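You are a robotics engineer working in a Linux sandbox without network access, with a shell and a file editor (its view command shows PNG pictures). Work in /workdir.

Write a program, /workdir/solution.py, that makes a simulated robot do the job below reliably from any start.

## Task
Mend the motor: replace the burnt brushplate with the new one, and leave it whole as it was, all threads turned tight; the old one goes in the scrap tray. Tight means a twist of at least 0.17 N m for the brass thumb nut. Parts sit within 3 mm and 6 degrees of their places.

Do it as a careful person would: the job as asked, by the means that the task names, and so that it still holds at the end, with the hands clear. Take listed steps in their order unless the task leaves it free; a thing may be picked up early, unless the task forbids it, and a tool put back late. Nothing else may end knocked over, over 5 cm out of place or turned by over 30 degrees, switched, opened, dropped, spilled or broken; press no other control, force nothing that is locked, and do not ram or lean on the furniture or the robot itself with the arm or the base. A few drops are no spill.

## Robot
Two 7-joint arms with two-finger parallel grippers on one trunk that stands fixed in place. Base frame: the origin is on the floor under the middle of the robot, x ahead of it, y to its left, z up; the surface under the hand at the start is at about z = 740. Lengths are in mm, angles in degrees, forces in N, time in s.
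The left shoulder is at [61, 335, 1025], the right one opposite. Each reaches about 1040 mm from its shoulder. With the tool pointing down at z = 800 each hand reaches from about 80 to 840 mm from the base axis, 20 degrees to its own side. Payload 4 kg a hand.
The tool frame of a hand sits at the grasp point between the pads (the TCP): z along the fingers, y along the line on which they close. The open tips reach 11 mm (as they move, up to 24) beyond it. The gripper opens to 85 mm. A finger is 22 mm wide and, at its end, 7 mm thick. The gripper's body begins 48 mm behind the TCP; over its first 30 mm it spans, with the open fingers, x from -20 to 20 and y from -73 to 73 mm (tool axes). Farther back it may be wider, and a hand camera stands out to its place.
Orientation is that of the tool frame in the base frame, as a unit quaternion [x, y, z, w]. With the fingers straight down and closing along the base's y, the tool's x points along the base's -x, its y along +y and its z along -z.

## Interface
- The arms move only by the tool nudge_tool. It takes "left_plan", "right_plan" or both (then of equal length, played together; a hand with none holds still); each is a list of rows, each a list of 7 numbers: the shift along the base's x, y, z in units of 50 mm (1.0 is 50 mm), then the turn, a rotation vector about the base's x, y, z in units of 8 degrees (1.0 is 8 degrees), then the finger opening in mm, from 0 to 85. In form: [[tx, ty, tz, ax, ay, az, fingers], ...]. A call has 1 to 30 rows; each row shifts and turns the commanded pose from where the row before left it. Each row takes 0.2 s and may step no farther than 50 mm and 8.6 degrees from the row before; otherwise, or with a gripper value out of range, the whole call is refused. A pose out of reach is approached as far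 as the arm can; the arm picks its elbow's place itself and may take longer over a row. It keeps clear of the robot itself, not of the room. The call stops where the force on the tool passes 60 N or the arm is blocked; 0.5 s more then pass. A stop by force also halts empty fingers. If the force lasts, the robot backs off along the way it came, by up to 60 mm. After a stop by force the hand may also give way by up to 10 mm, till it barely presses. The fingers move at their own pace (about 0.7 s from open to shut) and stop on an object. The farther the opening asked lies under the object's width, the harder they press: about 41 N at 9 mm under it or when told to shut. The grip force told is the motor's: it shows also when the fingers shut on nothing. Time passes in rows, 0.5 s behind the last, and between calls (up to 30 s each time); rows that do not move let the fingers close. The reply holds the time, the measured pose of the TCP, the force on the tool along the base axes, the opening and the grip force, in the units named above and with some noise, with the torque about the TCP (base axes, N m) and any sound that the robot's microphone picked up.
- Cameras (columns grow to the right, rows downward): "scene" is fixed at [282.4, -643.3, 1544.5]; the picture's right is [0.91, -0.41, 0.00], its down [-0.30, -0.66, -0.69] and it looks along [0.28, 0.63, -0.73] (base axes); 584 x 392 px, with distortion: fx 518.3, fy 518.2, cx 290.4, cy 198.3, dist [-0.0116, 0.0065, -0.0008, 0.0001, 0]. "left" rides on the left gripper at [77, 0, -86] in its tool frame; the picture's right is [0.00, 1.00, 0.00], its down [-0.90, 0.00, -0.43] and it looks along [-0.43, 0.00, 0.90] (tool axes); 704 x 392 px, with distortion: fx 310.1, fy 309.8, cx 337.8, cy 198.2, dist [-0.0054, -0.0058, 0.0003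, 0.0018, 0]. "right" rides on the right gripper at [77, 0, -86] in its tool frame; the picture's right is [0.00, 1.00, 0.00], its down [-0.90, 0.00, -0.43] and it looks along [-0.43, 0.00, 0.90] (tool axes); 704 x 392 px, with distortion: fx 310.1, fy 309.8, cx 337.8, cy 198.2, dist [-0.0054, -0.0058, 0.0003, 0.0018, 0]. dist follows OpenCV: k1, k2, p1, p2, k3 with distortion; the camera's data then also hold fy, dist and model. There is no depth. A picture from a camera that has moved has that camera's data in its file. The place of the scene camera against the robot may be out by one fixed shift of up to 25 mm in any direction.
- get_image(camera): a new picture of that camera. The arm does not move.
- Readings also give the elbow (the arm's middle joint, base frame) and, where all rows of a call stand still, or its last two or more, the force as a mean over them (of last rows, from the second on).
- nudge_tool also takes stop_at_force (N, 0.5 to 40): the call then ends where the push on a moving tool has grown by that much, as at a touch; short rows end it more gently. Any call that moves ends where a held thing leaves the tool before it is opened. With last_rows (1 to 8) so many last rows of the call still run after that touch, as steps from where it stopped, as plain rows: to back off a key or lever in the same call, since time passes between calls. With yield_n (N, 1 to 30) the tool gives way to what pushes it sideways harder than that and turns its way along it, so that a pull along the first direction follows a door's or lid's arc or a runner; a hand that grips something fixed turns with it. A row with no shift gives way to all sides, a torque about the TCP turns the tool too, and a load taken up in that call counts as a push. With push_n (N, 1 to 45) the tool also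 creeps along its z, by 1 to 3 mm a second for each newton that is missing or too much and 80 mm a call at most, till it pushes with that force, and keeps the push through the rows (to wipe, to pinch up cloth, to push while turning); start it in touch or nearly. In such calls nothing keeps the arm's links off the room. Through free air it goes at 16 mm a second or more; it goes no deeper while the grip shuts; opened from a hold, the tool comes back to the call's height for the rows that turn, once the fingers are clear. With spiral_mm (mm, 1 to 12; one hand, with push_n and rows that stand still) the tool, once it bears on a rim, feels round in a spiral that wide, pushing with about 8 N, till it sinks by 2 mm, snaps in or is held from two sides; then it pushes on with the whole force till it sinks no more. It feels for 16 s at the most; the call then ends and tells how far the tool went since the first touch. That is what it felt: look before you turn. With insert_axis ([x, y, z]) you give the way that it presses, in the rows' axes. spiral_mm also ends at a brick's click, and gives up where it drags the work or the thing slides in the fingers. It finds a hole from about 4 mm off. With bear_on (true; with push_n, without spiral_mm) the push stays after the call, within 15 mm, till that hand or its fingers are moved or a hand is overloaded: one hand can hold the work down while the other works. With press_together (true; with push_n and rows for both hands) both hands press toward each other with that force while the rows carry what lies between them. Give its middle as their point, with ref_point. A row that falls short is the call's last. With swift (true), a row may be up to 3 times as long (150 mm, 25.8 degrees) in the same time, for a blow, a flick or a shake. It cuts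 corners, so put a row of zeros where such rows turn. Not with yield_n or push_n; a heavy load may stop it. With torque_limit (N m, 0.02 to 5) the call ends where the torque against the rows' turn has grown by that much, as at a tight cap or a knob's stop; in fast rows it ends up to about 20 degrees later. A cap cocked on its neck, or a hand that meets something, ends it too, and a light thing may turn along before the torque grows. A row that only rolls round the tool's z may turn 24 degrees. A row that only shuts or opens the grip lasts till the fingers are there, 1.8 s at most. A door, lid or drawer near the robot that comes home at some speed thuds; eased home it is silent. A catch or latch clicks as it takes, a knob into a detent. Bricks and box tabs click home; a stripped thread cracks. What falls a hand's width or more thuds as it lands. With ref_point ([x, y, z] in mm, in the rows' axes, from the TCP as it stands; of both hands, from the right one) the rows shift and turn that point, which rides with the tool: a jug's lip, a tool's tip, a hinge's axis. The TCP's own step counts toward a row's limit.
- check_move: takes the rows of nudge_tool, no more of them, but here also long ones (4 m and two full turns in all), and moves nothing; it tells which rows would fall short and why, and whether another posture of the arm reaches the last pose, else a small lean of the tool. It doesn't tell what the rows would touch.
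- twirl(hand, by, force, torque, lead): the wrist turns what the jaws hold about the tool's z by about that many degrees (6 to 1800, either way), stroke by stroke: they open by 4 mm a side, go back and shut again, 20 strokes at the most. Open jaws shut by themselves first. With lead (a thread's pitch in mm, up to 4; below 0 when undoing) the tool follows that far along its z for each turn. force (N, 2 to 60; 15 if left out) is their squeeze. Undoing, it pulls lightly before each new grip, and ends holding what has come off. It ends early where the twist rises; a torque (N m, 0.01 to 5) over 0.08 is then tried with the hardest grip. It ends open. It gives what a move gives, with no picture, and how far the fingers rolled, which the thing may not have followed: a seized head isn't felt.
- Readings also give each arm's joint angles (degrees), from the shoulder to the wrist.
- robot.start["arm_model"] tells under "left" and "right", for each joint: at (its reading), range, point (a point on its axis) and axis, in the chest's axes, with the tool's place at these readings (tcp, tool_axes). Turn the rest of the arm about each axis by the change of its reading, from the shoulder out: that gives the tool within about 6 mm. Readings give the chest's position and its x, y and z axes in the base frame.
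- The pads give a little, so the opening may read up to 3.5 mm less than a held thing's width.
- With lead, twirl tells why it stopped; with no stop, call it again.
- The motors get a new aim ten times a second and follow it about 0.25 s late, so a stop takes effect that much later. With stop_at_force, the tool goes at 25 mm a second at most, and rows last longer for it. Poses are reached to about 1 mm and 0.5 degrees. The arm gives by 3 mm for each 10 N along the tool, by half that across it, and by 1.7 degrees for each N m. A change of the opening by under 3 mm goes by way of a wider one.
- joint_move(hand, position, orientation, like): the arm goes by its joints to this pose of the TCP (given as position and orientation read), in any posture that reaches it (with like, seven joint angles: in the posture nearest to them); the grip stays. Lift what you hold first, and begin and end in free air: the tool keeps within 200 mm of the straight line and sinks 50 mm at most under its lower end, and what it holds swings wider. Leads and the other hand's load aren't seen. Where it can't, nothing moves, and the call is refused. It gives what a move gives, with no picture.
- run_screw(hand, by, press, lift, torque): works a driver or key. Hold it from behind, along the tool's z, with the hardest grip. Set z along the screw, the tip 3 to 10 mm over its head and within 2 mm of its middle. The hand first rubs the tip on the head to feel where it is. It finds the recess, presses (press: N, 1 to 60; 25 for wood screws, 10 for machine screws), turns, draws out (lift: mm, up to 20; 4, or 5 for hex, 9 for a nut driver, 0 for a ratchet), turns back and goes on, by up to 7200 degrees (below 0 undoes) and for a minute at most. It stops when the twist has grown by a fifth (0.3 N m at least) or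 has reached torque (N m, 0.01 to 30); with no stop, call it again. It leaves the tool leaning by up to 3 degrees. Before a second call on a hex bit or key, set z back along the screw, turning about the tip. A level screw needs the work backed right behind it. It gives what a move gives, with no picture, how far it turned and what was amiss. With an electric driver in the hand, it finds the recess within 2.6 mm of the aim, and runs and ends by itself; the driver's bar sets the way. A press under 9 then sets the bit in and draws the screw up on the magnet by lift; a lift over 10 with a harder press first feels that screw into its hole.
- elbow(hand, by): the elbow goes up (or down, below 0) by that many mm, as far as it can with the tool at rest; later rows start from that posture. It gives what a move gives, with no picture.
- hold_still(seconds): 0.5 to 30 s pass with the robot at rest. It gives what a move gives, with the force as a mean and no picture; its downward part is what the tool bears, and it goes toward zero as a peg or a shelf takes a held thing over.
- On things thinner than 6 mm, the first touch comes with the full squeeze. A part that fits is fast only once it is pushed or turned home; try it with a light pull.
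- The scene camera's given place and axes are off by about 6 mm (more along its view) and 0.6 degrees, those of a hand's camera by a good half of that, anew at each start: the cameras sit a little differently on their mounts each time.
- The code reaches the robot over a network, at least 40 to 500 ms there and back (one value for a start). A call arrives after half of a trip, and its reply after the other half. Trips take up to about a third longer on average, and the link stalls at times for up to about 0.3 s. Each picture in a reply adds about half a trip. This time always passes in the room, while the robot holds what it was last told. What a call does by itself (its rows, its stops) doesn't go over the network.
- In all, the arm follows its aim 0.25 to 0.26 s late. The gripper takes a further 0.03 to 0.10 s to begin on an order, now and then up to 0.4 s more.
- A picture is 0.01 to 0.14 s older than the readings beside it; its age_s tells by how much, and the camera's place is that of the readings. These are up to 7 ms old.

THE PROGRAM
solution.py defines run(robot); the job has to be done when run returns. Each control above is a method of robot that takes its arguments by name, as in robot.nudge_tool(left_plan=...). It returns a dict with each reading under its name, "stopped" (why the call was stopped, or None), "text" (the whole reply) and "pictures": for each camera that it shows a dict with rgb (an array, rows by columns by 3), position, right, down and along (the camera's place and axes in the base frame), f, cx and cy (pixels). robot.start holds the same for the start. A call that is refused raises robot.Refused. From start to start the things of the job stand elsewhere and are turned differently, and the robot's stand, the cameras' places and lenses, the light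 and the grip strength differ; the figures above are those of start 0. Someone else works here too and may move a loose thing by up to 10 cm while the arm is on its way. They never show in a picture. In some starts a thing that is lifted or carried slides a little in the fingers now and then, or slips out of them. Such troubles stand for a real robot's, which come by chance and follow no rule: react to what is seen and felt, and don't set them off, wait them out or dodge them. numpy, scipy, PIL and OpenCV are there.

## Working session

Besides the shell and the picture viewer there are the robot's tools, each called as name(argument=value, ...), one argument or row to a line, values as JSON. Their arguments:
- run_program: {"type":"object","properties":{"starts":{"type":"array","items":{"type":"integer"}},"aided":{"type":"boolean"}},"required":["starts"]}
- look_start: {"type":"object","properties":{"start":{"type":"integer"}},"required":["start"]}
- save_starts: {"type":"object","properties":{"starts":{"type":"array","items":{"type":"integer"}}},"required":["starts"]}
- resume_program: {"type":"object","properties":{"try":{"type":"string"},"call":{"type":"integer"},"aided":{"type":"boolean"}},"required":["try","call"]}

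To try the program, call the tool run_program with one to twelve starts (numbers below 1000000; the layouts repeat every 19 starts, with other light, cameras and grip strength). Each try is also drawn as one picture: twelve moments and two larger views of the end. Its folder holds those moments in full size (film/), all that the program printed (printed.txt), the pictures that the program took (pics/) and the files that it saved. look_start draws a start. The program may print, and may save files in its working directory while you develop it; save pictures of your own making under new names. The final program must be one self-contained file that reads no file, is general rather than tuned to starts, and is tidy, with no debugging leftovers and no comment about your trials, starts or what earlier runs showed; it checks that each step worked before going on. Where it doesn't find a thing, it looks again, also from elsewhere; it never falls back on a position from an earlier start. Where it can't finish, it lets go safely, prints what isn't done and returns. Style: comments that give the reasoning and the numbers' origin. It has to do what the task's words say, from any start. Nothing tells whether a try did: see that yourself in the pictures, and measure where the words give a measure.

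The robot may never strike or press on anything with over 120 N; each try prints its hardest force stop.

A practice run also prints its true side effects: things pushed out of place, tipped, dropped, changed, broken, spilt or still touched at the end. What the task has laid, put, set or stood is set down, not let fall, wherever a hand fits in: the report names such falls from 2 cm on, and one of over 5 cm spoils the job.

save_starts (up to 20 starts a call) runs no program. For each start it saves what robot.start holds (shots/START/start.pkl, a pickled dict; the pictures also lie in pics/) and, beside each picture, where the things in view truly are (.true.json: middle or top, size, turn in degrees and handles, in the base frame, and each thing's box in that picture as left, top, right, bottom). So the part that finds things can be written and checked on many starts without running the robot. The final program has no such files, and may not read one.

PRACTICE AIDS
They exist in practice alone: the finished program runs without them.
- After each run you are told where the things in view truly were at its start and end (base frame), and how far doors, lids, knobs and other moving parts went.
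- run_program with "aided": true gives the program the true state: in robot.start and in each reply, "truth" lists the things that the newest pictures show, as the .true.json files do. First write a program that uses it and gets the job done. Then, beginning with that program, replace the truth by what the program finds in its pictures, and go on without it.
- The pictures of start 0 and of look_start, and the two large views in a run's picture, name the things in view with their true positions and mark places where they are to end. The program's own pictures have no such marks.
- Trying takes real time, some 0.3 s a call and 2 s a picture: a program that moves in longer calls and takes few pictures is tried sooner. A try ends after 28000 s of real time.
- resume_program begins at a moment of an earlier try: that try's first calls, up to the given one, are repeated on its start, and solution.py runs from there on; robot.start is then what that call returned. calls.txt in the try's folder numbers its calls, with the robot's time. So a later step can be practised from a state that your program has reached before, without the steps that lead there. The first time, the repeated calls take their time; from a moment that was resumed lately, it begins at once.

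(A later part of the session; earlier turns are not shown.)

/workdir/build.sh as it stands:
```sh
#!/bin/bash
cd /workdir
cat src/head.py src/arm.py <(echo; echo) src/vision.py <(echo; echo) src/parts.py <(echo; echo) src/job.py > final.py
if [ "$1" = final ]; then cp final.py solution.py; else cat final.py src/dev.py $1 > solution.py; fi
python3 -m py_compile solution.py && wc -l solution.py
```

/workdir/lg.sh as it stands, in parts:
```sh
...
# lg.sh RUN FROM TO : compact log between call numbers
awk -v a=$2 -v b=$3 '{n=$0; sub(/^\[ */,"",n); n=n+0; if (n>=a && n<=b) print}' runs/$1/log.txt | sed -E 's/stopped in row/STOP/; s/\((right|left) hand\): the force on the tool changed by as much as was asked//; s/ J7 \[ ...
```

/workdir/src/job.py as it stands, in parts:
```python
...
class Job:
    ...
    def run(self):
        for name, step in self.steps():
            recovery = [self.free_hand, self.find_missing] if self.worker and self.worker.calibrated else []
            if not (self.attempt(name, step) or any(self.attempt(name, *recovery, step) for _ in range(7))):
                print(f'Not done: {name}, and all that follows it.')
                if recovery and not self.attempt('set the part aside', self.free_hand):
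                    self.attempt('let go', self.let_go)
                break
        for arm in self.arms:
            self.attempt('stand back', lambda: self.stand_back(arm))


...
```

run_program(
  starts=[2,3,10],
  aided=true,
)

```text
start 2: the program ran to its end; ended at 175 s after 61 calls; force stops 0; side effects: none; picture: runs/022_start2/film.png
truly, at the start (base frame, mm): new brushplate middle [591.0, 251.0, 747.0], turned 69.0 degrees; motor end cover middle [635.0, 50.0, 831.0], turned -90.0 degrees; brass thumb nut middle [635.0, 88.0, 850.0], turned -90.0 degrees; brass thumb nut middle [635.0, 12.0, 850.0], turned -90.0 degrees; scrap tray top [624.0, -188.0, 744.0], turned -89.0 degrees; scrap tray middle [624.0, -188.0, 752.0], turned -89.0 degrees; white loom lead middle [623.0, -426.0, 744.0]; white loom plug middle [769.0, -360.0, 748.0], turned -90.0 degrees
truly, at the end (base frame, mm): new brushplate middle [591.0, 251.0, 747.0], turned 69.0 degrees; motor end cover middle [635.0, 50.0, 831.0], turned -90.0 degrees; brass thumb nut middle [635.0, 88.0, 850.0], turned -90.0 degrees; brass thumb nut middle [635.0, 12.0, 850.0], turned -90.0 degrees; scrap tray top [624.0, -188.0, 744.0], turned -89.0 degrees; scrap tray middle [624.0, -188.0, 752.0], turned -89.0 degrees
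left usual [ 385.2  113.6 1123.5] [-3.6  0.2 -0.1] [ 12.4  12.1 -27.1  80.1   5.5  88.9 144.5]
flipped [ 305.1   11.8 1152.2] [-19.7  -8.1 -23.7] [ 15.9  11.5 -22.3  80.3 159.3 -88.9 -19.4]
low [543.   98.1 919.8] [0. 0. 0.] [ 42.5  38.7  30.3  79.  159.9 -67.8 -10.2] True
unwound 31 [ 384.9  113.9 1123.8] [-3.6  0.2 -0.5] [ 11.1  12.  -28.6  80.2   5.6  88.7 144.4] False
back [ 545.2   97.3 1066.7] [0. 0. 0.] [ 15.1  34.4 -22.2  57.3  12.4  90.9 146.4] False
right usual [ 385.3 -113.2 1123. ] [ 3.4 -0.1  0.1] [ 13.2  12.2 -26.1  79.9   5.2  89.1 144.7]
flipped [ 304.8  -11.6 1152.2] [20.1 -8.3 23.8] [ 17.3  11.6 -20.5  80.1 158.9 -89.5 -18.8]
low [541.9  -2.8 919.6] [0. 0. 0.] [ 49.9  45.   32.5  67.5 156.7 -73.6 -18.9] True
unwound 32 [ 385.4 -113.3 1123.2] [3.4 0.  0.1] [ 13.7  12.1 -25.5  79.9   5.1  89.1 144.6] False
back [ 541.9   -3.9 1070.9] [0. 0. 0.] [ 25.9  41.3 -22.3  44.   14.7  96.6 138.8] False

start 3: the program ran to its end; ended at 171 s after 63 calls; force stops 0; side effects: none; picture: runs/022_start3/film.png
truly, at the start (base frame, mm): new brushplate middle [430.0, 82.0, 747.0], turned -2.0 degrees; motor end cover middle [585.0, -50.0, 831.0], turned -90.0 degrees; brass thumb nut middle [585.0, -12.0, 850.0], turned -90.0 degrees; brass thumb nut middle [585.0, -88.0, 850.0], turned -90.0 degrees; scrap tray top [513.0, -309.0, 744.0], turned -74.0 degrees; scrap tray middle [513.0, -309.0, 752.0], turned -74.0 degrees; white loom lead middle [574.0, -526.0, 744.0]; white loom plug middle [719.0, -460.0, 748.0], turned -90.0 degrees; red loom lead middle [620.0, -561.0, 744.0]; blue loom lead middle [615.0, -604.0, 744.0]; red loom plug middle [718.0, -617.0, 748.0], turned -180.0 degrees; blue loom plug middle [654.0, -682.0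, 748.0], turned -180.0 degrees
truly, at the end (base frame, mm): new brushplate middle [430.0, 82.0, 747.0], turned -2.0 degrees; motor end cover middle [585.0, -50.0, 831.0], turned -90.0 degrees; brass thumb nut middle [585.0, -12.0, 850.0], turned -90.0 degrees; brass thumb nut middle [585.0, -88.0, 850.0], turned -90.0 degrees; scrap tray top [513.0, -309.0, 744.0], turned -74.0 degrees; scrap tray middle [513.0, -309.0, 752.0], turned -74.0 degrees
left usual [ 385.2  113.7 1122.9] [-3.7  0.2 -0.3] [ 11.7  12.  -27.9  80.3   5.5  88.6 144.5]
flipped [ 304.2   11.3 1152.2] [-19.7  -8.  -23.7] [ 15.8  11.5 -22.5  80.3 159.4 -88.9 -19.5]
low [493.   -2.2 920.5] [0. 0. 0.] [ 52.9  39.7  28.5  76.3 160.8 -69.  -23. ] True
unwound 29 [ 385.5  113.2 1122.9] [-3.8  0.2 -0.1] [ 11.9  12.2 -27.9  80.    5.7  88.9 144.5] False
back [ 492.6   -3.2 1069.1] [0. 0. 0.] [ 26.7  35.5 -23.4  55.2  13.2  91.7 134.2] False
right usual [ 385.1 -112.9 1123.1] [3.4 0.3 0.1] [ 12.2  12.1 -27.5  80.1   5.6  88.8 144.2]
flipped [ 305.   -11.5 1152.5] [19.7 -8.3 23.6] [ 17.4  11.6 -20.5  80.  159.1 -89.4 -19.3]
low [ 492.4 -103.   919.6] [0. 0. 0.] [ 45.6  32.6  28.5  89.6 163.1 -62.3 -12.6] True
unwound 29 [ 385.4 -113.8 1122.7] [3.4 0.2 0.2] [ 12.4  12.  -27.   80.2   5.4  88.7 144.5] False
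back [ 491.7 -102.8 1069.5] [0. 0. 0.] [ 13.3  26.7 -24.4  69.8  10.7  85.8 144. ] False

start 10: the program ran to its end; ended at 168 s after 62 calls; force stops 0; side effects: none; picture: runs/022_start10/film.png
truly, at the start (base frame, mm): new brushplate middle [616.0, 258.0, 747.0], turned 59.0 degrees; motor end cover middle [535.0, 100.0, 831.0], turned -90.0 degrees; brass thumb nut middle [535.0, 138.0, 850.0], turned -90.0 degrees; brass thumb nut middle [535.0, 62.0, 850.0], turned -90.0 degrees; scrap tray top [589.0, -69.0, 744.0], turned -86.0 degrees
truly, at the end (base frame, mm): new brushplate middle [616.0, 258.0, 747.0], turned 59.0 degrees; motor end cover middle [535.0, 100.0, 831.0], turned -90.0 degrees; brass thumb nut middle [535.0, 138.0, 850.0], turned -90.0 degrees; brass thumb nut middle [535.0, 62.0, 850.0], turned -90.0 degrees; scrap tray top [589.0, -69.0, 744.0], turned -86.0 degrees; scrap tray middle [589.0, -69.0, 752.0], turned -86.0 degrees
left usual [ 385.1  113.7 1123.7] [-3.7  0.2 -0.1] [ 11.9  12.1 -27.7  80.1   5.6  88.9 144.5]
flipped [ 305.1   11.7 1152. ] [-19.8  -8.3 -23.5] [ 17.4  11.6 -20.6  80.  159.2 -89.4 -19.3]
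low [443.  151.4 919.3] [0. 0. 0.] [ 40.9  24.   22.2 102.7 169.2 -55.4 -14.1] True
unwound 28 [ 385.7  113.9 1123.1] [-3.7  0.  -0.1] [ 12.4  12.2 -27.   80.    5.4  89.  144.8] False
back [ 444.2  151.  1070.2] [0. 0. 0.] [  7.6  17.5 -23.9  82.8   7.1  81.3 148.2] False
right usual [ 385.5 -112.9 1123.2] [ 3.7 -0.1  0.1] [ 11.7  12.5 -28.2  79.7   5.7  89.3 144.2]
flipped [ 305.2  -11.4 1151.8] [20.2 -8.3 23.9] [ 16.7  11.7 -21.3  80.1 159.  -89.3 -18.8]
low [443.2  51.8 920.2] [0. 0. 0.] [ 61.3  39.1  29.4  77.9 160.7 -68.  -30.6] True
unwound 29 [ 385.5 -113.6 1123.7] [3.6 0.1 0.2] [ 11.9  12.2 -27.7  80.    5.5  89.  144.5] False
back [ 442.9   53.  1068.9] [0. 0. 0.] [ 33.5  35.1 -24.6  56.2  13.8  91.5 126.2] False
```

```bash
cd /workdir && sed -i 's/for _ in range(7))):$/for _ in range(10))):/' src/job.py && grep -n "range(10)" src/job.py && ./build.sh
```

```text
812:            if not (self.attempt(name, step) or any(self.attempt(name, *recovery, step) for _ in range(10))):
1651 solution.py
```

run_program(
  starts=[32,33,34,35,36,37,38,39,40,41,42,43],
)

```text
start 32: the program ran to its end; ended at 814 s after 345 calls; force stops 0; side effects: none; picture: runs/023_start32/film.png
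truly, at the start (base frame, mm): new brushplate middle [425.0, 51.0, 747.0], turned -16.0 degrees; motor end cover middle [585.0, 0.0, 831.0], turned -90.0 degrees; brass thumb nut middle [585.0, 38.0, 850.0], turned -90.0 degrees; brass thumb nut middle [585.0, -38.0, 850.0], turned -90.0 degrees; scrap tray top [635.0, -210.0, 744.0], turned -67.0 degrees; scrap tray middle [635.0, -210.0, 752.0], turned -67.0 degrees
truly, at the end (base frame, mm): new brushplate middle [585.0, 0.0, 822.0], turned -91.0 degrees; motor end cover middle [585.0, 0.0, 831.0], turned -91.0 degrees; brass thumb nut middle [585.0, 38.0, 850.0], turned -91.0 degrees; brass thumb nut middle [585.0, -38.0, 850.0], turned -88.0 degrees; burnt brushplate middle [637.0, -212.0, 751.0], turned -46.0 degrees; scrap tray top [635.0, -210.0, 744.0], turned -67.0 degrees; white loom lead middle [574.0, -476.0, 744.0]; red loom lead middle [620.0, -511.0, 744.0]; blue loom lead middle [615.0, -554.0, 744.0]
calls 345 pictures 34 time 813.6

start 33: the program ran to its end; ended at 785 s after 348 calls; force stops 0; side effects: none; picture: runs/023_start33/film.png
truly, at the start (base frame, mm): new brushplate middle [441.0, 114.0, 747.0], turned 163.0 degrees; motor end cover middle [535.0, -50.0, 831.0], turned -90.0 degrees; brass thumb nut middle [535.0, -12.0, 850.0], turned -90.0 degrees; brass thumb nut middle [535.0, -88.0, 850.0], turned -90.0 degrees; scrap tray top [608.0, -300.0, 744.0], turned -86.0 degrees; scrap tray middle [608.0, -300.0, 752.0], turned -86.0 degrees; motor leaflet middle [757.0, 49.0, 873.0], turned -89.0 degrees; white loom lead middle [524.0, -526.0, 744.0]; white loom plug middle [669.0, -460.0, 748.0], turned -90.0 degrees; red loom lead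 middle [570.0, -561.0, 744.0]; blue loom lead middle [565.0, -604.0, 744.0]
truly, at the end (base frame, mm): new brushplate middle [534.0, -51.0, 822.0], turned -90.0 degrees; motor end cover middle [535.0, -50.0, 831.0], turned -91.0 degrees; brass thumb nut middle [535.0, -12.0, 850.0], turned -87.0 degrees; brass thumb nut middle [535.0, -88.0, 850.0], turned -95.0 degrees; burnt brushplate middle [610.0, -301.0, 751.0], turned -60.0 degrees; scrap tray top [608.0, -300.0, 744.0], turned -86.0 degrees; white loom lead middle [524.0, -526.0, 744.0]; scrap tray middle [608.0, -300.0, 752.0], turned -86.0 degrees; red loom lead middle [570.0, -561.0, 744.0]; blue loom lead middle [565.0, -604.0, 744.0]; white loom plug middle [669.0, -460.0, 748.0], turned -90.0 degrees
calls 348 pictures 34 time 784.5

start 34: the program ran to its end; ended at 855 s after 388 calls; force stops 0; side effects: none; picture: runs/023_start34/film.png
truly, at the start (base frame, mm): new brushplate middle [425.0, 198.0, 747.0], turned 116.0 degrees; motor end cover middle [535.0, 50.0, 831.0], turned -90.0 degrees; brass thumb nut middle [535.0, 88.0, 850.0], turned -90.0 degrees; brass thumb nut middle [535.0, 12.0, 850.0], turned -90.0 degrees; scrap tray top [683.0, -179.0, 744.0], turned -84.0 degrees; scrap tray middle [683.0, -179.0, 752.0], turned -84.0 degrees; white loom lead middle [524.0, -426.0, 744.0]
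truly, at the end (base frame, mm): new brushplate middle [534.0, 51.0, 822.0], turned -90.0 degrees; motor end cover middle [535.0, 51.0, 831.0], turned -90.0 degrees; brass thumb nut middle [535.0, 88.0, 850.0], turned -79.0 degrees; brass thumb nut middle [535.0, 12.0, 850.0], turned -110.0 degrees; burnt brushplate middle [685.0, -177.0, 751.0], turned -40.0 degrees; scrap tray top [683.0, -179.0, 744.0], turned -84.0 degrees; white loom lead middle [524.0, -426.0, 744.0]; red loom lead middle [570.0, -461.0, 744.0]; blue loom lead middle [565.0, -504.0, 744.0]; blue loom plug middle [604.0, -582.0, 748.0], turned -180.0 degrees; white loom plug middle [669.0, -360.0, 748.0], turned -90.0 degrees; red loom plug middle [668.0, -517.0, 748.0], turned -180.0 degrees
take off the right nut: the right nut has slipped out of the fingers
take off the insulating disc: the insulating disc has slipped out of the fingers
calls 388 pictures 36 time 854.5

start 35: the program ran to its end; ended at 828 s after 347 calls; force stops 0; side effects: none; picture: runs/023_start35/film.png
truly, at the start (base frame, mm): new brushplate middle [541.0, 167.0, 747.0], turned -116.0 degrees; motor end cover middle [685.0, -50.0, 831.0], turned -90.0 degrees; brass thumb nut middle [685.0, -12.0, 850.0], turned -90.0 degrees; brass thumb nut middle [685.0, -88.0, 850.0], turned -90.0 degrees; scrap tray top [658.0, -313.0, 744.0], turned -107.0 degrees
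truly, at the end (base frame, mm): new brushplate middle [685.0, -50.0, 822.0], turned -91.0 degrees; motor end cover middle [685.0, -50.0, 831.0], turned -91.0 degrees; brass thumb nut middle [685.0, -12.0, 850.0], turned -91.0 degrees; brass thumb nut middle [685.0, -88.0, 850.0], turned -93.0 degrees; burnt brushplate middle [661.0, -316.0, 751.0], turned -60.0 degrees; scrap tray top [658.0, -313.0, 744.0], turned -107.0 degrees; scrap tray middle [658.0, -313.0, 752.0], turned -107.0 degrees
calls 347 pictures 34 time 828.2

start 36: the program ran to its end; ended at 1023 s after 398 calls; force stops 0; side effects: none; picture: runs/023_start36/film.png
truly, at the start (base frame, mm): new brushplate middle [658.0, 203.0, 747.0], turned -120.0 degrees; motor end cover middle [585.0, 0.0, 831.0], turned -90.0 degrees; brass thumb nut middle [585.0, 38.0, 850.0], turned -90.0 degrees; brass thumb nut middle [585.0, -38.0, 850.0], turned -90.0 degrees; scrap tray top [551.0, -255.0, 744.0], turned -55.0 degrees; scrap tray middle [551.0, -255.0, 752.0], turned -55.0 degrees; white loom lead middle [574.0, -476.0, 744.0]; white loom plug middle [719.0, -410.0, 748.0], turned -90.0 degrees; red loom lead middle [620.0, -511.0, 744.0]; blue loom lead middle [615.0, -554.0, 744.0]
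truly, at the end (base frame, mm): motor end cover middle [585.0, 0.0, 831.0], turned -91.0 degrees; brass thumb nut middle [585.0, 38.0, 850.0], turned -115.0 degrees; brass thumb nut middle [585.0, -38.0, 850.0], turned -92.0 degrees; burnt brushplate middle [551.0, -254.0, 751.0], turned -135.0 degrees; scrap tray top [551.0, -255.0, 744.0], turned -55.0 degrees; white loom lead middle [574.0, -476.0, 744.0]; scrap tray middle [551.0, -255.0, 752.0], turned -55.0 degrees; red loom lead middle [620.0, -511.0, 744.0]; blue loom lead middle [615.0, -554.0, 744.0]
calls 398 pictures 41 time 1023.3

start 37: the program ran to its end; ended at 779 s after 344 calls; force stops 0; side effects: none; picture: runs/023_start37/film.png
truly, at the start (base frame, mm): new brushplate middle [563.0, 96.0, 747.0], turned 73.0 degrees; motor end cover middle [585.0, -50.0, 831.0], turned -90.0 degrees; brass thumb nut middle [585.0, -12.0, 850.0], turned -90.0 degrees; brass thumb nut middle [585.0, -88.0, 850.0], turned -90.0 degrees; scrap tray top [620.0, -313.0, 744.0], turned -91.0 degrees; scrap tray middle [620.0, -313.0, 752.0], turned -91.0 degrees
truly, at the end (base frame, mm): new brushplate middle [585.0, -51.0, 822.0], turned -91.0 degrees; motor end cover middle [585.0, -49.0, 831.0], turned -91.0 degrees; brass thumb nut middle [585.0, -12.0, 850.0], turned -84.0 degrees; brass thumb nut middle [585.0, -88.0, 850.0], turned -90.0 degrees; burnt brushplate middle [623.0, -314.0, 751.0], turned -60.0 degrees; scrap tray top [620.0, -313.0, 744.0], turned -91.0 degrees; white loom lead middle [574.0, -526.0, 744.0]; scrap tray middle [620.0, -313.0, 752.0], turned -91.0 degrees; red loom lead middle [620.0, -561.0, 744.0]; blue loom lead middle [615.0,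 -604.0, 744.0]
take off the right nut: right arm stopped in row 4 (right hand): the held thing left the tool
calls 344 pictures 34 time 779.2

start 38: the program ran to its end; ended at 770 s after 347 calls; force stops 0; side effects: none; picture: runs/023_start38/film.png
truly, at the start (base frame, mm): new brushplate middle [519.0, 130.0, 747.0], turned -38.0 degrees; motor end cover middle [635.0, -50.0, 831.0], turned -90.0 degrees; brass thumb nut middle [635.0, -12.0, 850.0], turned -90.0 degrees; brass thumb nut middle [635.0, -88.0, 850.0], turned -90.0 degrees; scrap tray top [656.0, -320.0, 744.0], turned -116.0 degrees; scrap tray middle [656.0, -320.0, 752.0], turned -116.0 degrees
truly, at the end (base frame, mm): new brushplate middle [635.0, -50.0, 822.0], turned -90.0 degrees; motor end cover middle [635.0, -49.0, 831.0], turned -90.0 degrees; brass thumb nut middle [635.0, -12.0, 850.0], turned -89.0 degrees; brass thumb nut middle [635.0, -88.0, 850.0], turned -93.0 degrees; burnt brushplate middle [657.0, -324.0, 751.0], turned -60.0 degrees; scrap tray top [656.0, -320.0, 744.0], turned -116.0 degrees; white loom lead middle [624.0, -526.0, 744.0]; scrap tray middle [656.0, -320.0, 752.0], turned -116.0 degrees
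calls 347 pictures 34 time 769.6

start 39: the program ran to its end; ended at 878 s after 384 calls; force stops 0; side effects: none; picture: runs/023_start39/film.png
truly, at the start (base frame, mm): new brushplate middle [534.0, 190.0, 747.0], turned -143.0 degrees; motor end cover middle [585.0, 0.0, 831.0], turned -90.0 degrees; brass thumb nut middle [585.0, 38.0, 850.0], turned -90.0 degrees; brass thumb nut middle [585.0, -38.0, 850.0], turned -90.0 degrees; scrap tray top [563.0, -226.0, 744.0], turned -90.0 degrees; scrap tray middle [563.0, -226.0, 752.0], turned -90.0 degrees; white loom lead middle [574.0, -476.0, 744.0]; white loom plug middle [719.0, -410.0, 748.0], turned -90.0 degrees; red loom lead middle [620.0, -511.0, 744.0]
truly, at the end (base frame, mm): new brushplate middle [585.0, 0.0, 822.0], turned -91.0 degrees; motor end cover middle [585.0, 1.0, 831.0], turned -91.0 degrees; brass thumb nut middle [585.0, 38.0, 850.0], turned -48.0 degrees; brass thumb nut middle [585.0, -38.0, 850.0], turned -89.0 degrees; burnt brushplate middle [567.0, -227.0, 751.0], turned -45.0 degrees; scrap tray top [563.0, -226.0, 744.0], turned -90.0 degrees; white loom lead middle [574.0, -476.0, 744.0]; scrap tray middle [563.0, -226.0, 752.0], turned -90.0 degrees; red loom lead middle [620.0, -511.0, 744.0]; blue loom lead middle [615.0, -554.0, 744.0]
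screw on the left nut: the left nut is not seen where it should be
calls 384 pictures 37 time 878.3

start 40: the program ran to its end; ended at 1008 s after 393 calls; force stops 0; side effects: none; picture: runs/023_start40/film.png
truly, at the start (base frame, mm): new brushplate middle [591.0, 251.0, 747.0], turned 69.0 degrees; motor end cover middle [635.0, 50.0, 831.0], turned -90.0 degrees; brass thumb nut middle [635.0, 88.0, 850.0], turned -90.0 degrees; brass thumb nut middle [635.0, 12.0, 850.0], turned -90.0 degrees; scrap tray top [624.0, -188.0, 744.0], turned -89.0 degrees; scrap tray middle [624.0, -188.0, 752.0], turned -89.0 degrees
truly, at the end (base frame, mm): motor end cover middle [636.0, 51.0, 831.0], turned -90.0 degrees; brass thumb nut middle [635.0, 88.0, 850.0], turned -172.0 degrees; brass thumb nut middle [635.0, 12.0, 850.0], turned -109.0 degrees; burnt brushplate middle [626.0, -190.0, 751.0], turned -135.0 degrees; scrap tray top [624.0, -188.0, 744.0], turned -89.0 degrees; white loom lead middle [624.0, -426.0, 744.0]; red loom lead middle [670.0, -461.0, 744.0]; blue loom lead middle [665.0, -504.0, 744.0]
calls 393 pictures 42 time 1007.9

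start 41: the program ran to its end; ended at 912 s after 357 calls; force stops 0; side effects: none; picture: runs/023_start41/film.png
truly, at the start (base frame, mm): new brushplate middle [430.0, 82.0, 747.0], turned -2.0 degrees; motor end cover middle [585.0, -50.0, 831.0], turned -90.0 degrees; brass thumb nut middle [585.0, -12.0, 850.0], turned -90.0 degrees; brass thumb nut middle [585.0, -88.0, 850.0], turned -90.0 degrees; scrap tray top [513.0, -309.0, 744.0], turned -74.0 degrees; scrap tray middle [513.0, -309.0, 752.0], turned -74.0 degrees; white loom lead middle [574.0, -526.0, 744.0]; white loom plug middle [719.0, -460.0, 748.0], turned -90.0 degrees
truly, at the end (base frame, mm): new brushplate middle [585.0, -50.0, 822.0], turned -91.0 degrees; motor end cover middle [585.0, -50.0, 831.0], turned -91.0 degrees; brass thumb nut middle [585.0, -12.0, 850.0], turned -88.0 degrees; brass thumb nut middle [585.0, -88.0, 850.0], turned -93.0 degrees; burnt brushplate middle [514.0, -311.0, 751.0], turned -60.0 degrees; scrap tray top [513.0, -309.0, 744.0], turned -74.0 degrees; scrap tray middle [513.0, -309.0, 752.0], turned -74.0 degrees; white loom lead middle [574.0, -526.0, 744.0]; red loom lead middle [620.0, -561.0, 744.0]; blue loom lead middle [615.0, -604.0, 744.0]
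calls 357 pictures 35 time 911.9

start 42: the program ran to its end; ended at 661 s after 306 calls; force stops 0; side effects: none; picture: runs/023_start42/film.png
truly, at the start (base frame, mm): new brushplate middle [607.0, 261.0, 747.0], turned 163.0 degrees; motor end cover middle [635.0, 100.0, 831.0], turned -90.0 degrees; brass thumb nut middle [635.0, 138.0, 850.0], turned -90.0 degrees; brass thumb nut middle [635.0, 62.0, 850.0], turned -90.0 degrees; scrap tray top [719.0, -152.0, 744.0], turned -111.0 degrees; scrap tray middle [719.0, -152.0, 752.0], turned -111.0 degrees
truly, at the end (base frame, mm): new brushplate middle [607.0, 261.0, 747.0], turned 163.0 degrees; insulating disc middle [435.0, 49.0, 745.0], turned -180.0 degrees; motor end cover middle [455.0, 240.0, 759.0], turned 180.0 degrees; brass thumb nut middle [495.0, 129.0, 753.0], turned -20.0 degrees; brass thumb nut middle [524.0, 12.0, 753.0], turned -3.0 degrees; burnt brushplate middle [506.0, -100.0, 747.0], turned -135.0 degrees; scrap tray top [719.0, -152.0, 744.0], turned -111.0 degrees; white loom lead middle [624.0, -376.0, 744.0]; blue loom lead middle [665.0, -454.0, 744.0]; red loom lead middle [670.0, -411.0, 744.0]
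put the burnt brushplate in the scrap tray: the burnt brushplate is not seen where it should be
put the burnt brushplate in the scrap tray: the burnt brushplate is not seen where it should be
put the burnt brushplate in the scrap tray: the burnt brushplate is not seen where it should be
put the burnt brushplate in the scrap tray: the burnt brushplate is not seen where it should be
put the burnt brushplate in the scrap tray: the burnt brushplate is not seen where it should be
put the burnt brushplate in the scrap tray: the burnt brushplate is not seen where it should be
put the burnt brushplate in the scrap tray: the burnt brushplate is not seen where it should be
put the burnt brushplate in the scrap tray: the burnt brushplate is not seen where it should be
put the burnt brushplate in the scrap tray: the burnt brushplate is not seen where it should be
put the burnt brushplate in the scrap tray: the burnt brushplate is not seen where it should be
put the burnt brushplate in the scrap tray: the burnt brushplate is not seen where it should be
Not done: put the burnt brushplate in the scrap tray, and all that follows it.
calls 306 pictures 63 time 661.2

start 43: the program ran to its end; ended at 785 s after 352 calls; force stops 0; side effects: none; picture: runs/023_start43/film.png
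truly, at the start (base frame, mm): new brushplate middle [534.0, 171.0, 747.0], turned -150.0 degrees; motor end cover middle [635.0, -50.0, 831.0], turned -90.0 degrees; brass thumb nut middle [635.0, -12.0, 850.0], turned -90.0 degrees; brass thumb nut middle [635.0, -88.0, 850.0], turned -90.0 degrees; scrap tray top [649.0, -314.0, 744.0], turned -55.0 degrees; scrap tray middle [649.0, -314.0, 752.0], turned -55.0 degrees
truly, at the end (base frame, mm): new brushplate middle [635.0, -51.0, 822.0], turned -91.0 degrees; motor end cover middle [635.0, -50.0, 831.0], turned -91.0 degrees; brass thumb nut middle [635.0, -12.0, 850.0], turned -91.0 degrees; brass thumb nut middle [635.0, -88.0, 850.0], turned -97.0 degrees; burnt brushplate middle [651.0, -316.0, 751.0], turned -60.0 degrees; scrap tray top [649.0, -314.0, 744.0], turned -55.0 degrees; white loom lead middle [624.0, -526.0, 744.0]; scrap tray middle [649.0, -314.0, 752.0], turned -55.0 degrees
calls 352 pictures 35 time 784.8
```

```bash
cd /workdir; grep -n "TROUBLE\|< " runs/023_start42/log.txt | cut -c1-200 | sed -n 1,70p; ls runs/023_start42 | tr '\n' ' '
```

```text
7:[  3    5.0]   < list_parts (array([602.3, 258.9, 740. ]), False, array([ 715.3, -153.6,  744. ]))
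8:[  3    5.0]  < find_motor (array([632.3,  99.3, 740. ]), -0.039913916628108836)
25:[ 17   27.0]   < feel_height -0.1
27:[ 17   27.0]   < list_parts (array([602.3, 258.9, 739.9]), False, array([ 710.9, -119.8,  743.9]))
28:[ 17   27.0]  < measure_motor ([634.92, 100.2, 739.9], -0.1, [-2.06, 3.19, -3.89, 0.23, -0.66, -0.26], 'left')
70:[ 51  149.8]    < measure_hold held [ 1.2 -0.3 37.4] [-10.1  -0.    0.2] right nut: est [522.   10.8 872.7] 12.5 0.5 truth []
81:[ 59  160.3]   < confirm right nut: est [523.4  11.6 739.9] 12.7 0.0 truth []
121:[ 92  269.5]    < measure_hold held [-0.4 -0.1 38.1] [-3.7 -0.1 -0.3] left nut: est [493.9 130.1 871.7] -3.0 0.4 truth []
132:[100  279.8]   < confirm left nut: est [494.8 129.  739.9] -2.2 0.0 truth []
140:[104  286.1]    < confirm cover: est [634.9 100.2 811.9] -0.1 0.0 truth []
154:[113  297.6]    < measure_hold held [ 0.2  0.1 49.1] [89.3 -0.2  0.1] cover: est [453.5 240.9 861.1] -89.9 0.5 truth []
165:[121  307.2]   < confirm cover: est [455.3 240.4 739.9] -90.1 0.0 truth []
173:[125  312.9]    < confirm insulating disc: est [634.9 100.2 829.9] -0.1 0.0 truth []
187:[134  324.4]    < measure_hold held [ 0.   0.  26.9] [89.3  0.  -0.2] insulating disc: est [433.8  50.5 882.5] -90.2 0.0 truth []
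198:[142  334.0]   < confirm insulating disc: est [435.2  49.4 739.9] -89.4 0.0 truth []
205:[146  338.9]   < confirm burnt brushplate: est [634.9 100.2 814.9] -0.1 0.0 truth []
210:[147  338.9]    < confirm burnt brushplate: est [634.9 100.2 814.9] -0.1 0.0 truth []
224:[156  351.1]    < measure_hold held [ 0.7 -0.2 21. ] [44.3  0.   0.1] burnt brushplate: est [501.7 -98.7 887.8] -45.4 0.4 truth []
235:[164  361.1]   < confirm burnt brushplate: est [506.1 -99.8 739.9] -45.1 0.0 truth []
245:[169  370.3]     < confirm burnt brushplate: est [507.3 -98.1 739.9] -44.7 0.0 truth []
249:[171  374.5]     < confirm burnt brushplate: est [ 507.7 -101.2  739.9] -44.5 0.0 truth []
253:[173  378.4]      TROUBLE the burnt brushplate is not seen where it should be
263:[178  390.2]   < hunt burnt brushplate: est [506.4 -99.1 739.9] -45.1 0.0 truth []
273:[182  397.7]     < confirm burnt brushplate: est [507.  -98.4 739.9] -44.7 0.0 truth []
277:[184  401.8]     < confirm burnt brushplate: est [ 507.6 -101.2  739.9] -44.4 0.0 truth []
281:[186  405.6]      TROUBLE the burnt brushplate is not seen where it should be
291:[191  418.2]   < hunt burnt brushplate: est [507.5 -99.3 739.9] -45.0 0.0 truth []
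301:[195  425.3]     < confirm burnt brushplate: est [507.3 -98.4 739.9] -44.7 0.0 truth []
305:[197  429.4]     < confirm burnt brushplate: est [ 507.4 -101.   739.9] -44.5 0.0 truth []
309:[199  433.3]      TROUBLE the burnt brushplate is not seen where it should be
319:[204  445.6]   < hunt burnt brushplate: est [506.6 -98.9 739.9] -44.9 0.0 truth []
329:[208  452.7]     < confirm burnt brushplate: est [507.2 -98.4 739.9] -44.7 0.0 truth []
333:[210  456.7]     < confirm burnt brushplate: est [ 507.6 -101.3  739.9] -44.5 0.0 truth []
337:[212  460.6]      TROUBLE the burnt brushplate is not seen where it should be
347:[217  472.6]   < hunt burnt brushplate: est [506.7 -99.2 739.9] -45.1 0.0 truth []
357:[221  479.7]     < confirm burnt brushplate: est [507.1 -98.4 739.9] -44.6 0.0 truth []
361:[223  483.7]     < confirm burnt brushplate: est [ 507.5 -101.1  739.9] -44.6 0.0 truth []
365:[225  487.7]      TROUBLE the burnt brushplate is not seen where it should be
375:[230  499.7]   < hunt burnt brushplate: est [506.5 -99.2 739.9] -45.1 0.0 truth []
385:[234  507.4]     < confirm burnt brushplate: est [507.3 -98.4 739.9] -44.7 0.0 truth []
389:[236  511.3]     < confirm burnt brushplate: est [ 507.4 -101.5  739.9] -44.5 0.0 truth []
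393:[238  515.1]      TROUBLE the burnt brushplate is not seen where it should be
403:[243  527.4]   < hunt burnt brushplate: est [506.5 -99.1 739.9] -45.1 0.0 truth []
413:[247  534.7]     < confirm burnt brushplate: est [507.2 -98.3 739.9] -44.7 0.0 truth []
417:[249  538.8]     < confirm burnt brushplate: est [ 507.7 -101.3  739.9] -44.7 0.0 truth []
421:[251  542.8]      TROUBLE the burnt brushplate is not seen where it should be
431:[256  555.3]   < hunt burnt brushplate: est [506.4 -99.1 739.9] -45.0 0.0 truth []
441:[260  562.7]     < confirm burnt brushplate: est [507.3 -98.3 739.9] -44.7 0.0 truth []
445:[262  566.7]     < confirm burnt brushplate: est [ 507.8 -101.3  739.9] -44.5 0.0 truth []
449:[264  570.6]      TROUBLE the burnt brushplate is not seen where it should be
459:[269  582.6]   < hunt burnt brushplate: est [506.5 -98.6 739.9] -44.9 0.0 truth []
469:[273  589.8]     < confirm burnt brushplate: est [507.2 -98.1 739.9] -44.7 0.0 truth []
473:[275  593.8]     < confirm burnt brushplate: est [ 508.2 -101.6  739.9] -44.5 0.0 truth []
477:[277  597.8]      TROUBLE the burnt brushplate is not seen where it should be
487:[282  609.8]   < hunt burnt brushplate: est [506.6 -99.  739.9] -45.1 0.0 truth []
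497:[286  617.5]     < confirm burnt brushplate: est [507.2 -98.2 739.9] -44.8 0.0 truth []
501:[288  621.4]     < confirm burnt brushplate: est [ 507.6 -101.3  739.9] -44.6 0.0 truth []
505:[290  625.3]      TROUBLE the burnt brushplate is not seen where it should be
515:[295  637.1]   < hunt burnt brushplate: est [506.6 -98.9 739.9] -45.0 0.0 truth []
525:[299  644.4]     < confirm burnt brushplate: est [507.4 -98.3 739.9] -44.7 0.0 truth []
529:[301  648.5]     < confirm burnt brushplate: est [ 507.5 -101.2  739.9] -44.5 0.0 truth []
533:[303  652.5]      TROUBLE the burnt brushplate is not seen where it should be
calls.txt film film.png log.txt p003_find_motor.pkl p005_measure_motor.pkl p007_measure_motor.pkl p009_measure_motor.pkl p011_measure_motor.pkl p013_measure_motor.pkl p051_measure_hold.pkl p059_park.pkl p092_measure_hold.pkl p100_park.pkl p104_sight.pkl p113_measure_hold.pkl p121_park.pkl p125_sight.pkl p134_measure_hold.pkl p142_park.pkl p146_sight.pkl p147_sight.pkl p156_measure_hold.pkl p164_park.pkl p169_calibrate_on.pkl p171_calibrate_on.pkl p173_calibrate_on.pkl p178_lookouts.pkl p182_calibrate_on.pkl p184_calibrate_on.pkl p186_calibrate_on.pkl p191_lookouts.pkl p195_calibrate_on.pkl p197_calibrate_on.pkl p199_calibrate_on.pkl p204_lookouts.pkl p208_calibrate_on.pkl p210_calibrate_on.pkl p212_calibrate_on.pkl p217_lookouts.pkl p221_calibrate_on.pkl p223_calibrate_on.pkl p225_calibrate_on.pkl p230_lookouts.pkl p234_calibrate_on.pkl p236_calibrate_on.pkl p238_calibrate_on.pkl p243_lookouts.pkl p247_calibrate_on.pkl p249_calibrate_on.pkl p251_calibrate_on.pkl p256_lookouts.pkl p260_calibrate_on.pkl p262_calibrate_on.pkl p264_calibrate_on.pkl p269_lookouts.pkl p273_calibrate_on.pkl p275_calibrate_on.pkl p277_calibrate_on.pkl p282_lookouts.pkl p286_calibrate_on.pkl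 p288_calibrate_on.pkl p290_calibrate_on.pkl p295_lookouts.pkl p299_calibrate_on.pkl p301_calibrate_on.pkl p303_calibrate_on.pkl pics printed.txt solution.py 
```

```bash
cd /workdir && for s in 40 39 36; do echo == $s; grep -n "twirl\|> screw_on\|> tighten\|feel_height \|torque_limit" runs/023_start$s/log.txt | sed -E 's/ J7 \[[^]]*\]//; s/ +/ /g; s/\{.hand[^}]*torque.: ([0-9.]*)[^}]*\}/\1/; s/\{.torque_limit[^}]*\}//' | cut -c1-290; done
```

```text
== 40
25:[ 17 32.1] < feel_height 0.0
385:[260 597.1] > screw_on right nut
419:[283 648.5] nudge l 16  [633.7 12.4 877.9] d [ 0.2 -0.3 1.8] [-14.4 0.1 0.2] F [-1.6, 2.3, 1.9] T [0.04, 0.02, 0.0] gap 24.1 42.8
422:[286 662.9] nudge l 15  [634.9 12.1 875.6] d [ 0.2 -0.1 -0. ] [-13.9 -0. 0.2] F [-1.0, -0.9, 0.0] T [-0.02, 0.01, -0.04] gap 24.7 42.6
425:[289 677.4] nudge l 15  [635.2 12. 876.6] d [ 0.5 -0.2 -0.2] [-13.8 0.2 0.1] F [-0.3, 1.7, 2.3] T [0.08, -0.01, 0.05] gap 24.3 42.9
428:[292 691.7] nudge l 15  [635.7 11.8 874.5] d [ 1. -0.4 -0.2] [-13.9 -0. 0.1] F [2.0, 0.3, -0.2] T [0.02, -0.03, -0.01] gap 24.8 42.3
431:[295 705.9] nudge l 15  [636.1 12.1 876.9] d [ 1.4 -0.1 0.1] [-13.9 0.1 0. ] F [3.6, 0.3, 0.0] T [0.01, -0.11, 0.04] gap 24.8 42.5
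434:[298 720.3] nudge l 15  [635. 12.2 874.7] d [ 0.3 0. -0.1] [-13.7 0.2 0.1] F [2.0, -1.1, -0.2] T [-0.03, -0.15, 0.0] gap 24.6 42.9
437:[301 735.1] nudge l 15  [635.7 12. 876.4] d [ 1. -0.2 -0.1] [-13.4 -0.1 0.1] F [0.2, -0.2, 0.2] T [-0.06, 0.04, 0.02] gap 24.7 42.6
440:[304 744.3] nudge l 15  [634.5 13.4 876.8] d [-0.2 1.2 -0.1] [-65.6 -0.1 -0.1] F [-0.3, -0.5, 1.0] T [-0.09, 0.06, -0.06] gap 24.7 42.9 stopped in row 1 (left hand): the torque grew by the amount asked
450:[311 756.3] < feel_height -0.5
451:[311 756.3] > tighten right nut
461:[320 782.1] twirl l 0 0.3 [635.4 12.1 877.5] d [ 0.3 -0.1 0.1] [177.8 -0. 0. ] F [0.3, 0.3, 0.5] T [0.03, 0.0, 0.0] gap 37.3 0.1 fingers rolled: 11.0 strokes: 2 stopped: the twist at the wrist rose to the torque asked for
464:[323 797.7] twirl l 0 0.3 [634.4 12.1 876.9] d [-0.3 -0.1 -0.2] [-160.1 -0. 0.5] F [0.8, -0.3, 0.6] T [0.0, -0.03, 0.02] gap 37.5 0.0 fingers rolled: 1.0 strokes: 2 stopped: the twist at the wrist rose to the torque asked for
469:[326 801.5] > screw_on left nut
502:[348 849.9] nudge l 16  [635.2 88.3 877.7] d [-0.7 0.2 2.3] [-7.3 0.8 -0.2] F [2.8, -2.6, 3.5] T [-0.03, -0.08, 0.01] gap 23.8 43.0
505:[351 864.0] nudge l 15  [634.4 88.4 876.8] d [-0.8 0.2 0.1] [-7.5 0.3 -0.3] F [-1.2, -2.9, 1.4] T [0.04, 0.0, -0.01] gap 25.1 43.2
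508:[354 877.9] nudge l 15  [634.5 88.4 874.9] d [-0.7 0.2 -0.1] [-7.8 0.1 -0.3] F [-2.0, -4.7, 0.2] T [-0.03, -0.02, 0.03] gap 24.3 43.1
511:[357 891.8] nudge l 15  [633. 88.6 877.5] d [-2.2 0.4 -0. ] [-7.5 0.2 -0.2] F [-3.9, -1.6, 1.3] T [0.02, 0.03, -0.01] gap 24.7 42.8
514:[360 906.1] nudge l 15  [633.5 88.4 875.6] d [-1.7 0.2 0.1] [-7.8 0.1 -0.2] F [-3.8, -2.1, -0.8] T [-0.03, -0.02, 0.01] gap 24.6 43.1
517:[363 920.0] nudge l 15  [634.4 88.5 875.7] d [-0.8 0.3 -0.2] [-7.6 0.2 -0.1] F [-0.1, -3.1, -0.8] T [0.02, 0.01, 0.02] gap 24.5 42.2
520:[366 934.4] nudge l 15  [634.8 88.5 875.6] d [-0.4 0.3 -0.1] [-7.5 0. -0.2] F [-2.1, -3.2, -0.1] T [0.09, 0.01, 0.08] gap 24.9 43.0
523:[369 944.5] nudge l 15  [633.9 90.2 876.7] d [-1.3 2. -0.2] [-65.6 -0. 0. ] F [-1.3, 0.8, -0.2] T [0.02, -0.05, -0.03] gap 24.5 42.6 stopped in row 2 (left hand): the torque grew by the amount asked
533:[376 956.8] < feel_height -0.4
534:[376 956.8] > tighten left nut
544:[385 981.7] twirl l 0 0.3 [636.1 88.8 876.6] d [ 1. 0.8 -0.6] [-155.9 0.1 -0. ] F [-0.1, 0.0, -0.7] T [0.02, 0.0, 0.01] gap 37.2 0.0 fingers rolled: 2.0 strokes: 2 stopped: the twist at the wrist rose to the torque asked for
547:[388 997.0] twirl l 0 0.3 [635.5 88.5 876.9] d [ 0.3 0.3 -0.1] [-157.4 0.1 -0.1] F [-0.3, -0.7, -0.4] T [0.02, 0.0, -0.03] gap 37.2 0.0 fingers rolled: 2.0 strokes: 2 stopped: the twist at the wrist rose to the torque asked for
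== 39
25:[ 17 28.4] < feel_height -0.1
329:[225 455.5] > screw_on right nut
355:[242 484.7] nudge r 15  [585. -37.9 877.3] d [-0.2 -0. 3.1] [70.8 0.3 0.1] F [-2.2, -1.5, 4.0] T [0.1, -0.03, -0.01] gap 23.9 38.8
358:[245 498.1] nudge r 15  [585.2 -37.4 876.8] d [ 0. 0.3 -0.5] [71. 0.3 0.2] F [-1.5, 1.6, 0.3] T [0.09, -0.08, -0.03] gap 24.6 38.4
361:[248 511.1] nudge r 15  [585. -38. 875.5] d [-0.2 -0.3 0.1] [70.7 0.1 0.1] F [-3.4, -1.2, -0.7] T [0.01, -0.04, -0.01] gap 24.6 39.2
364:[251 524.2] nudge r 15  [585.2 -37.6 875.5] d [ 0. 0.1 -0.4] [70.8 0.3 0.1] F [-2.3, 1.9, -1.0] T [0.0, 0.02, -0.01] gap 24.3 38.7
367:[254 537.1] nudge r 15  [585.1 -37.6 876.4] d [-0.1 0.1 0.1] [70.7 0.2 0.1] F [-1.8, -0.3, 1.7] T [-0.04, 0.05, -0.04] gap 25.0 38.8
370:[257 550.0] nudge r 15  [585.2 -37. 876.6] d [ 0. 0.7 -0. ] [70.8 0.2 0.1] F [-2.2, -1.6, 2.0] T [0.05, -0.03, 0.01] gap 24.2 39.1
373:[260 563.4] nudge r 15  [585.2 -38. 876.2] d [ 0. -0.3 -0.2] [70.8 0.2 0.3] F [-2.4, 1.4, 2.2] T [0.02, 0.04, 0.02] gap 24.7 38.6
376:[263 572.2] nudge r 15  [586. -37.4 876.3] d [ 0.8 0.3 -0.6] [11.7 -0.1 0. ] F [0.1, -0.8, -0.8] T [0.18, 0.05, -0.18] gap 25.0 38.7 stopped in row 2 (right hand): the torque grew by the amount asked
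386:[270 582.8] < feel_height -0.4
387:[270 582.8] > tighten right nut
397:[279 607.4] twirl r 0 0.3 [585. -38. 876.8] d [-0.1 -0.3 -0.2] [-95.9 -0.3 0.1] F [0.7, 0.6, -0.3] T [0.02, -0.01, -0.02] gap 37.4 0.1 fingers rolled: 17.0 strokes: 2 stopped: the twist at the wrist rose to the torque asked for
400:[282 620.2] twirl r 0 0.3 [585.3 -38.3 877.2] d [ 0.1 -0.6 0. ] [167.3 -0.3 -0.3] F [0.1, -0.4, 2.0] T [0.02, -0.02, 0.0] gap 37.7 0.0 fingers rolled: 120.0 strokes: 2
403:[285 636.2] twirl r 0 0.3 [584.6 -36.8 876.5] d [-0.6 0.9 -0.2] [-76.4 0.2 0.3] F [0.0, 1.1, 0.5] T [0.02, 0.01, 0.01] gap 37.7 0.1 fingers rolled: 1.0 strokes: 2 stopped: the twist at the wrist rose to the torque asked for
406:[288 650.8] twirl r 0 0.24 [585.2 -37.4 877.3] d [0. 0.3 0. ] [-73.7 0.1 -0.2] F [0.0, -1.1, 0.0] T [0.0, 0.01, -0.02] gap 37.0 0.1 fingers rolled: 2.0 strokes: 2 stopped: the twist at the wrist rose to the torque asked for
411:[291 654.0] > screw_on left nut
427:[299 663.7] > screw_on left nut
484:[339 728.8] nudge r 16  [584.7 37.3 877.2] d [ 0.1 -0.3 3.1] [77.5 -0.5 -0.2] F [-1.7, -0.9, 5.9] T [0.1, -0.01, 0.04] gap 24.0 39.1
487:[342 742.6] nudge r 15  [584.7 37.8 876.5] d [-0.1 -0.5 -0. ] [77.4 0. -0.2] F [-1.5, 0.7, 0.2] T [-0.02, -0.01, 0.0] gap 24.8 39.1
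490:[345 756.0] nudge r 15  [584.5 37.5 876.5] d [-0.3 -0.8 -0.2] [77.5 -0.3 -0.2] F [2.5, -1.3, -0.1] T [0.03, -0.07, -0.02] gap 24.4 39.4
493:[348 769.4] nudge r 15  [584.8 37.8 874.8] d [ 0. -0.5 -0.6] [77.5 0. -0.2] F [4.0, 0.4, -0.2] T [0.03, -0.02, -0.02] gap 24.3 39.2
496:[351 782.8] nudge r 15  [585. 38. 876.1] d [ 0.2 -0.3 0.2] [77.7 -0.1 -0.3] F [0.1, 0.9, 1.6] T [0.08, -0.02, -0.01] gap 24.7 38.7
499:[354 796.0] nudge r 15  [584.7 37.6 875.7] d [-0.1 -0.7 -0.2] [77.7 -0.2 -0.3] F [2.2, -1.2, -0.1] T [0.05, -0.06, -0.04] gap 23.9 39.0
502:[357 809.7] nudge r 15  [584.7 36.6 876.2] d [-0.1 -1.7 -0. ] [78. 0.1 -0.1] F [-0.1, -2.2, 2.5] T [0.06, -0.04, -0.01] gap 24.4 38.6
505:[360 818.6] nudge r 15  [583.7 38.1 876.6] d [-1.1 -0.2 -0.2] [ 6.7 -0.2 0. ] F [0.6, -0.3, 1.6] T [0.04, -0.02, -0.21] gap 23.8 38.8 stopped in row 2 (right hand): the torque grew by the amount asked
515:[367 829.1] < feel_height -0.3
516:[367 829.1] > tighten left nut
526:[376 853.1] twirl r 0 0.3 [585. 38.3 877.4] d [0.2 0.1 0.1] [-87.2 0.4 0.1] F [1.0, -0.4, -0.3] T [0.0, 0.01, -0.02] gap 37.2 0.0 fingers rolled: 17.0 strokes: 2 stopped: the twist at the wrist rose to the torque asked for
529:[379 870.8] twirl r 0 0.3 [585.1 38.9 876.5] d [ 0.3 0.6 -0.4] [-94. 0.2 -0.2] F [-0.1, 1.0, 0.3] T [0.0, 0.0, 0.0] gap 37.3 0.1 fingers rolled: 22.0 strokes: 2 stopped: the twist at the wrist rose to the torque asked for
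== 36
27:[ 18 38.2] < feel_height 0.0
386:[260 604.2] > screw_on right nut
413:[278 645.6] nudge l 15  [585.3 -37.7 879.1] d [-0.3 0.2 3.3] [-20.2 0.5 -0.3] F [-2.1, -0.8, 6.8] T [0.02, 0.1, -0.02] gap 24.3 38.7
416:[281 660.3] nudge l 15  [584.5 -37.6 875.7] d [-0.6 0.1 -0.2] [-20.3 0.2 -0.2] F [-6.0, -0.2, 0.0] T [0.04, 0.01, 0.02] gap 24.9 39.2
419:[284 675.2] nudge l 15  [583.3 -37. 876.2] d [-1.8 0.7 -0.1] [-20.4 0.1 -0.3] F [-4.5, -1.1, 0.0] T [0.01, 0.0, 0.0] gap 24.4 38.5
422:[287 689.8] nudge l 15  [584.7 -37.6 877.9] d [-0.4 0.1 -0. ] [-20.6 0.3 -0.2] F [-3.3, -1.9, -0.7] T [0.01, 0.06, 0.02] gap 25.1 38.6
425:[290 704.0] nudge l 15  [584.3 -37.4 876.3] d [-0.8 0.3 -0. ] [-20.4 0. -0.1] F [-5.4, 0.3, 1.6] T [0.04, 0.02, 0.0] gap 24.8 38.6
428:[293 718.9] nudge l 15  [584.8 -37.7 876.2] d [-0.3 -0. 0.2] [-20.3 -0.1 -0.2] F [-5.3, -1.8, -0.6] T [0.11, 0.0, -0.02] gap 24.4 38.7
431:[296 734.5] nudge l 15  [585.2 -37.6 876.5] d [0.1 0.1 0.2] [-19.9 0.1 -0.3] F [-3.3, -2.6, -0.5] T [0.13, -0.03, 0.07] gap 24.9 38.8
434:[299 743.9] nudge l 15  [584.9 -36.9 877. ] d [-0.2 0.8 -0.3] [-78.4 0.1 -0.3] F [-3.0, 1.5, 0.2] T [0.01, -0.04, -0.07] gap 24.4 38.4 stopped in row 2 (left hand): the torque grew by the amount asked
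444:[306 756.4] < feel_height -0.4
445:[306 756.4] > tighten right nut
455:[315 781.9] twirl l 0 0.3 [584.3 -38. 877.9] d [-0.2 -0.3 0.7] [-167.4 0.6 -0.2] F [0.6, 0.0, -0.3] T [0.01, 0.01, -0.01] gap 37.2 0.0 fingers rolled: 1.0 strokes: 2 stopped: the twist at the wrist rose to the torque asked for
459:[319 798.2] twirl l 0 0.3 [585.5 -37.6 877.6] d [ 0.4 0.1 -0.3] [-168.3 -0.2 0.3] F [-0.2, 0.4, 0.6] T [0.01, 0.01, 0.01] gap 37.5 0.1 fingers rolled: 2.0 strokes: 2 stopped: the twist at the wrist rose to the torque asked for
464:[322 802.2] > screw_on left nut
506:[353 866.0] nudge l 16  [585.6 38.3 877.5] d [0.5 0. 1.8] [-14.1 0.4 -0.3] F [2.6, -2.8, 2.1] T [0.01, -0.13, 0.0] gap 24.3 38.6
509:[356 880.0] nudge l 15  [584.1 38.6 877.5] d [-0.8 0.3 -0.1] [-14. 0.2 -0.1] F [-2.3, -1.5, 2.6] T [0.02, -0.01, -0.01] gap 25.0 38.7
512:[359 893.8] nudge l 15  [584.8 38.3 875.6] d [-0.1 0. -0. ] [-14. 0.2 -0.1] F [-0.2, -3.5, -0.7] T [-0.03, 0.0, 0.03] gap 24.4 38.8
515:[362 907.7] nudge l 15  [584.1 38.5 875. ] d [-0.8 0.2 -0.2] [-14. 0.2 -0.1] F [-0.3, -2.5, -0.2] T [-0.03, 0.0, -0.01] gap 24.7 38.4
518:[365 921.6] nudge l 15  [584.8 38.4 877.7] d [-0.1 0.1 0.1] [-13.8 0.2 -0.1] F [-0.5, -3.3, 1.9] T [0.0, -0.02, 0.02] gap 24.9 39.0
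521:[368 935.3] nudge l 15  [584.3 38.5 876. ] d [-0.6 0.2 -0. ] [-14. 0.2 0. ] F [-0.5, -2.3, -0.2] T [-0.01, -0.03, -0.01] gap 24.3 39.3
524:[371 949.5] nudge l 15  [584.9 38.4 876.3] d [0. 0.1 0.2] [-13.7 0.2 -0.1] F [-2.7, -1.8, -0.8] T [-0.12, 0.02, 0.06] gap 24.7 38.5
527:[374 958.6] nudge l 15  [584.5 39.2 877.4] d [-0.4 0.9 -0.4] [-69.8 -0.3 0.2] F [-1.5, 0.1, 0.1] T [0.03, 0.0, -0.03] gap 24.4 39.0 stopped in row 2 (left hand): the torque grew by the amount asked
537:[381 971.2] < feel_height -0.6
538:[381 971.2] > tighten left nut
548:[390 996.9] twirl l 0 0.3 [585.7 38.4 877.6] d [ 1.3 -0.9 0. ] [-162.2 -0.1 0.2] F [-0.4, 0.9, 0.4] T [-0.02, 0.0, 0.01] gap 37.4 0.2 fingers rolled: 1.0 strokes: 2 stopped: the twist at the wrist rose to the torque asked for
551:[393 1012.4] twirl l 0 0.3 [585.2 38.6 877.2] d [ 0.3 0.3 -0.1] [-162.2 -0.1 0.1] F [0.4, -0.1, -0.3] T [0.01, -0.01, -0.04] gap 37.7 0.0 fingers rolled: 1.0 strokes: 2 stopped: the twist at the wrist rose to the torque asked for
```

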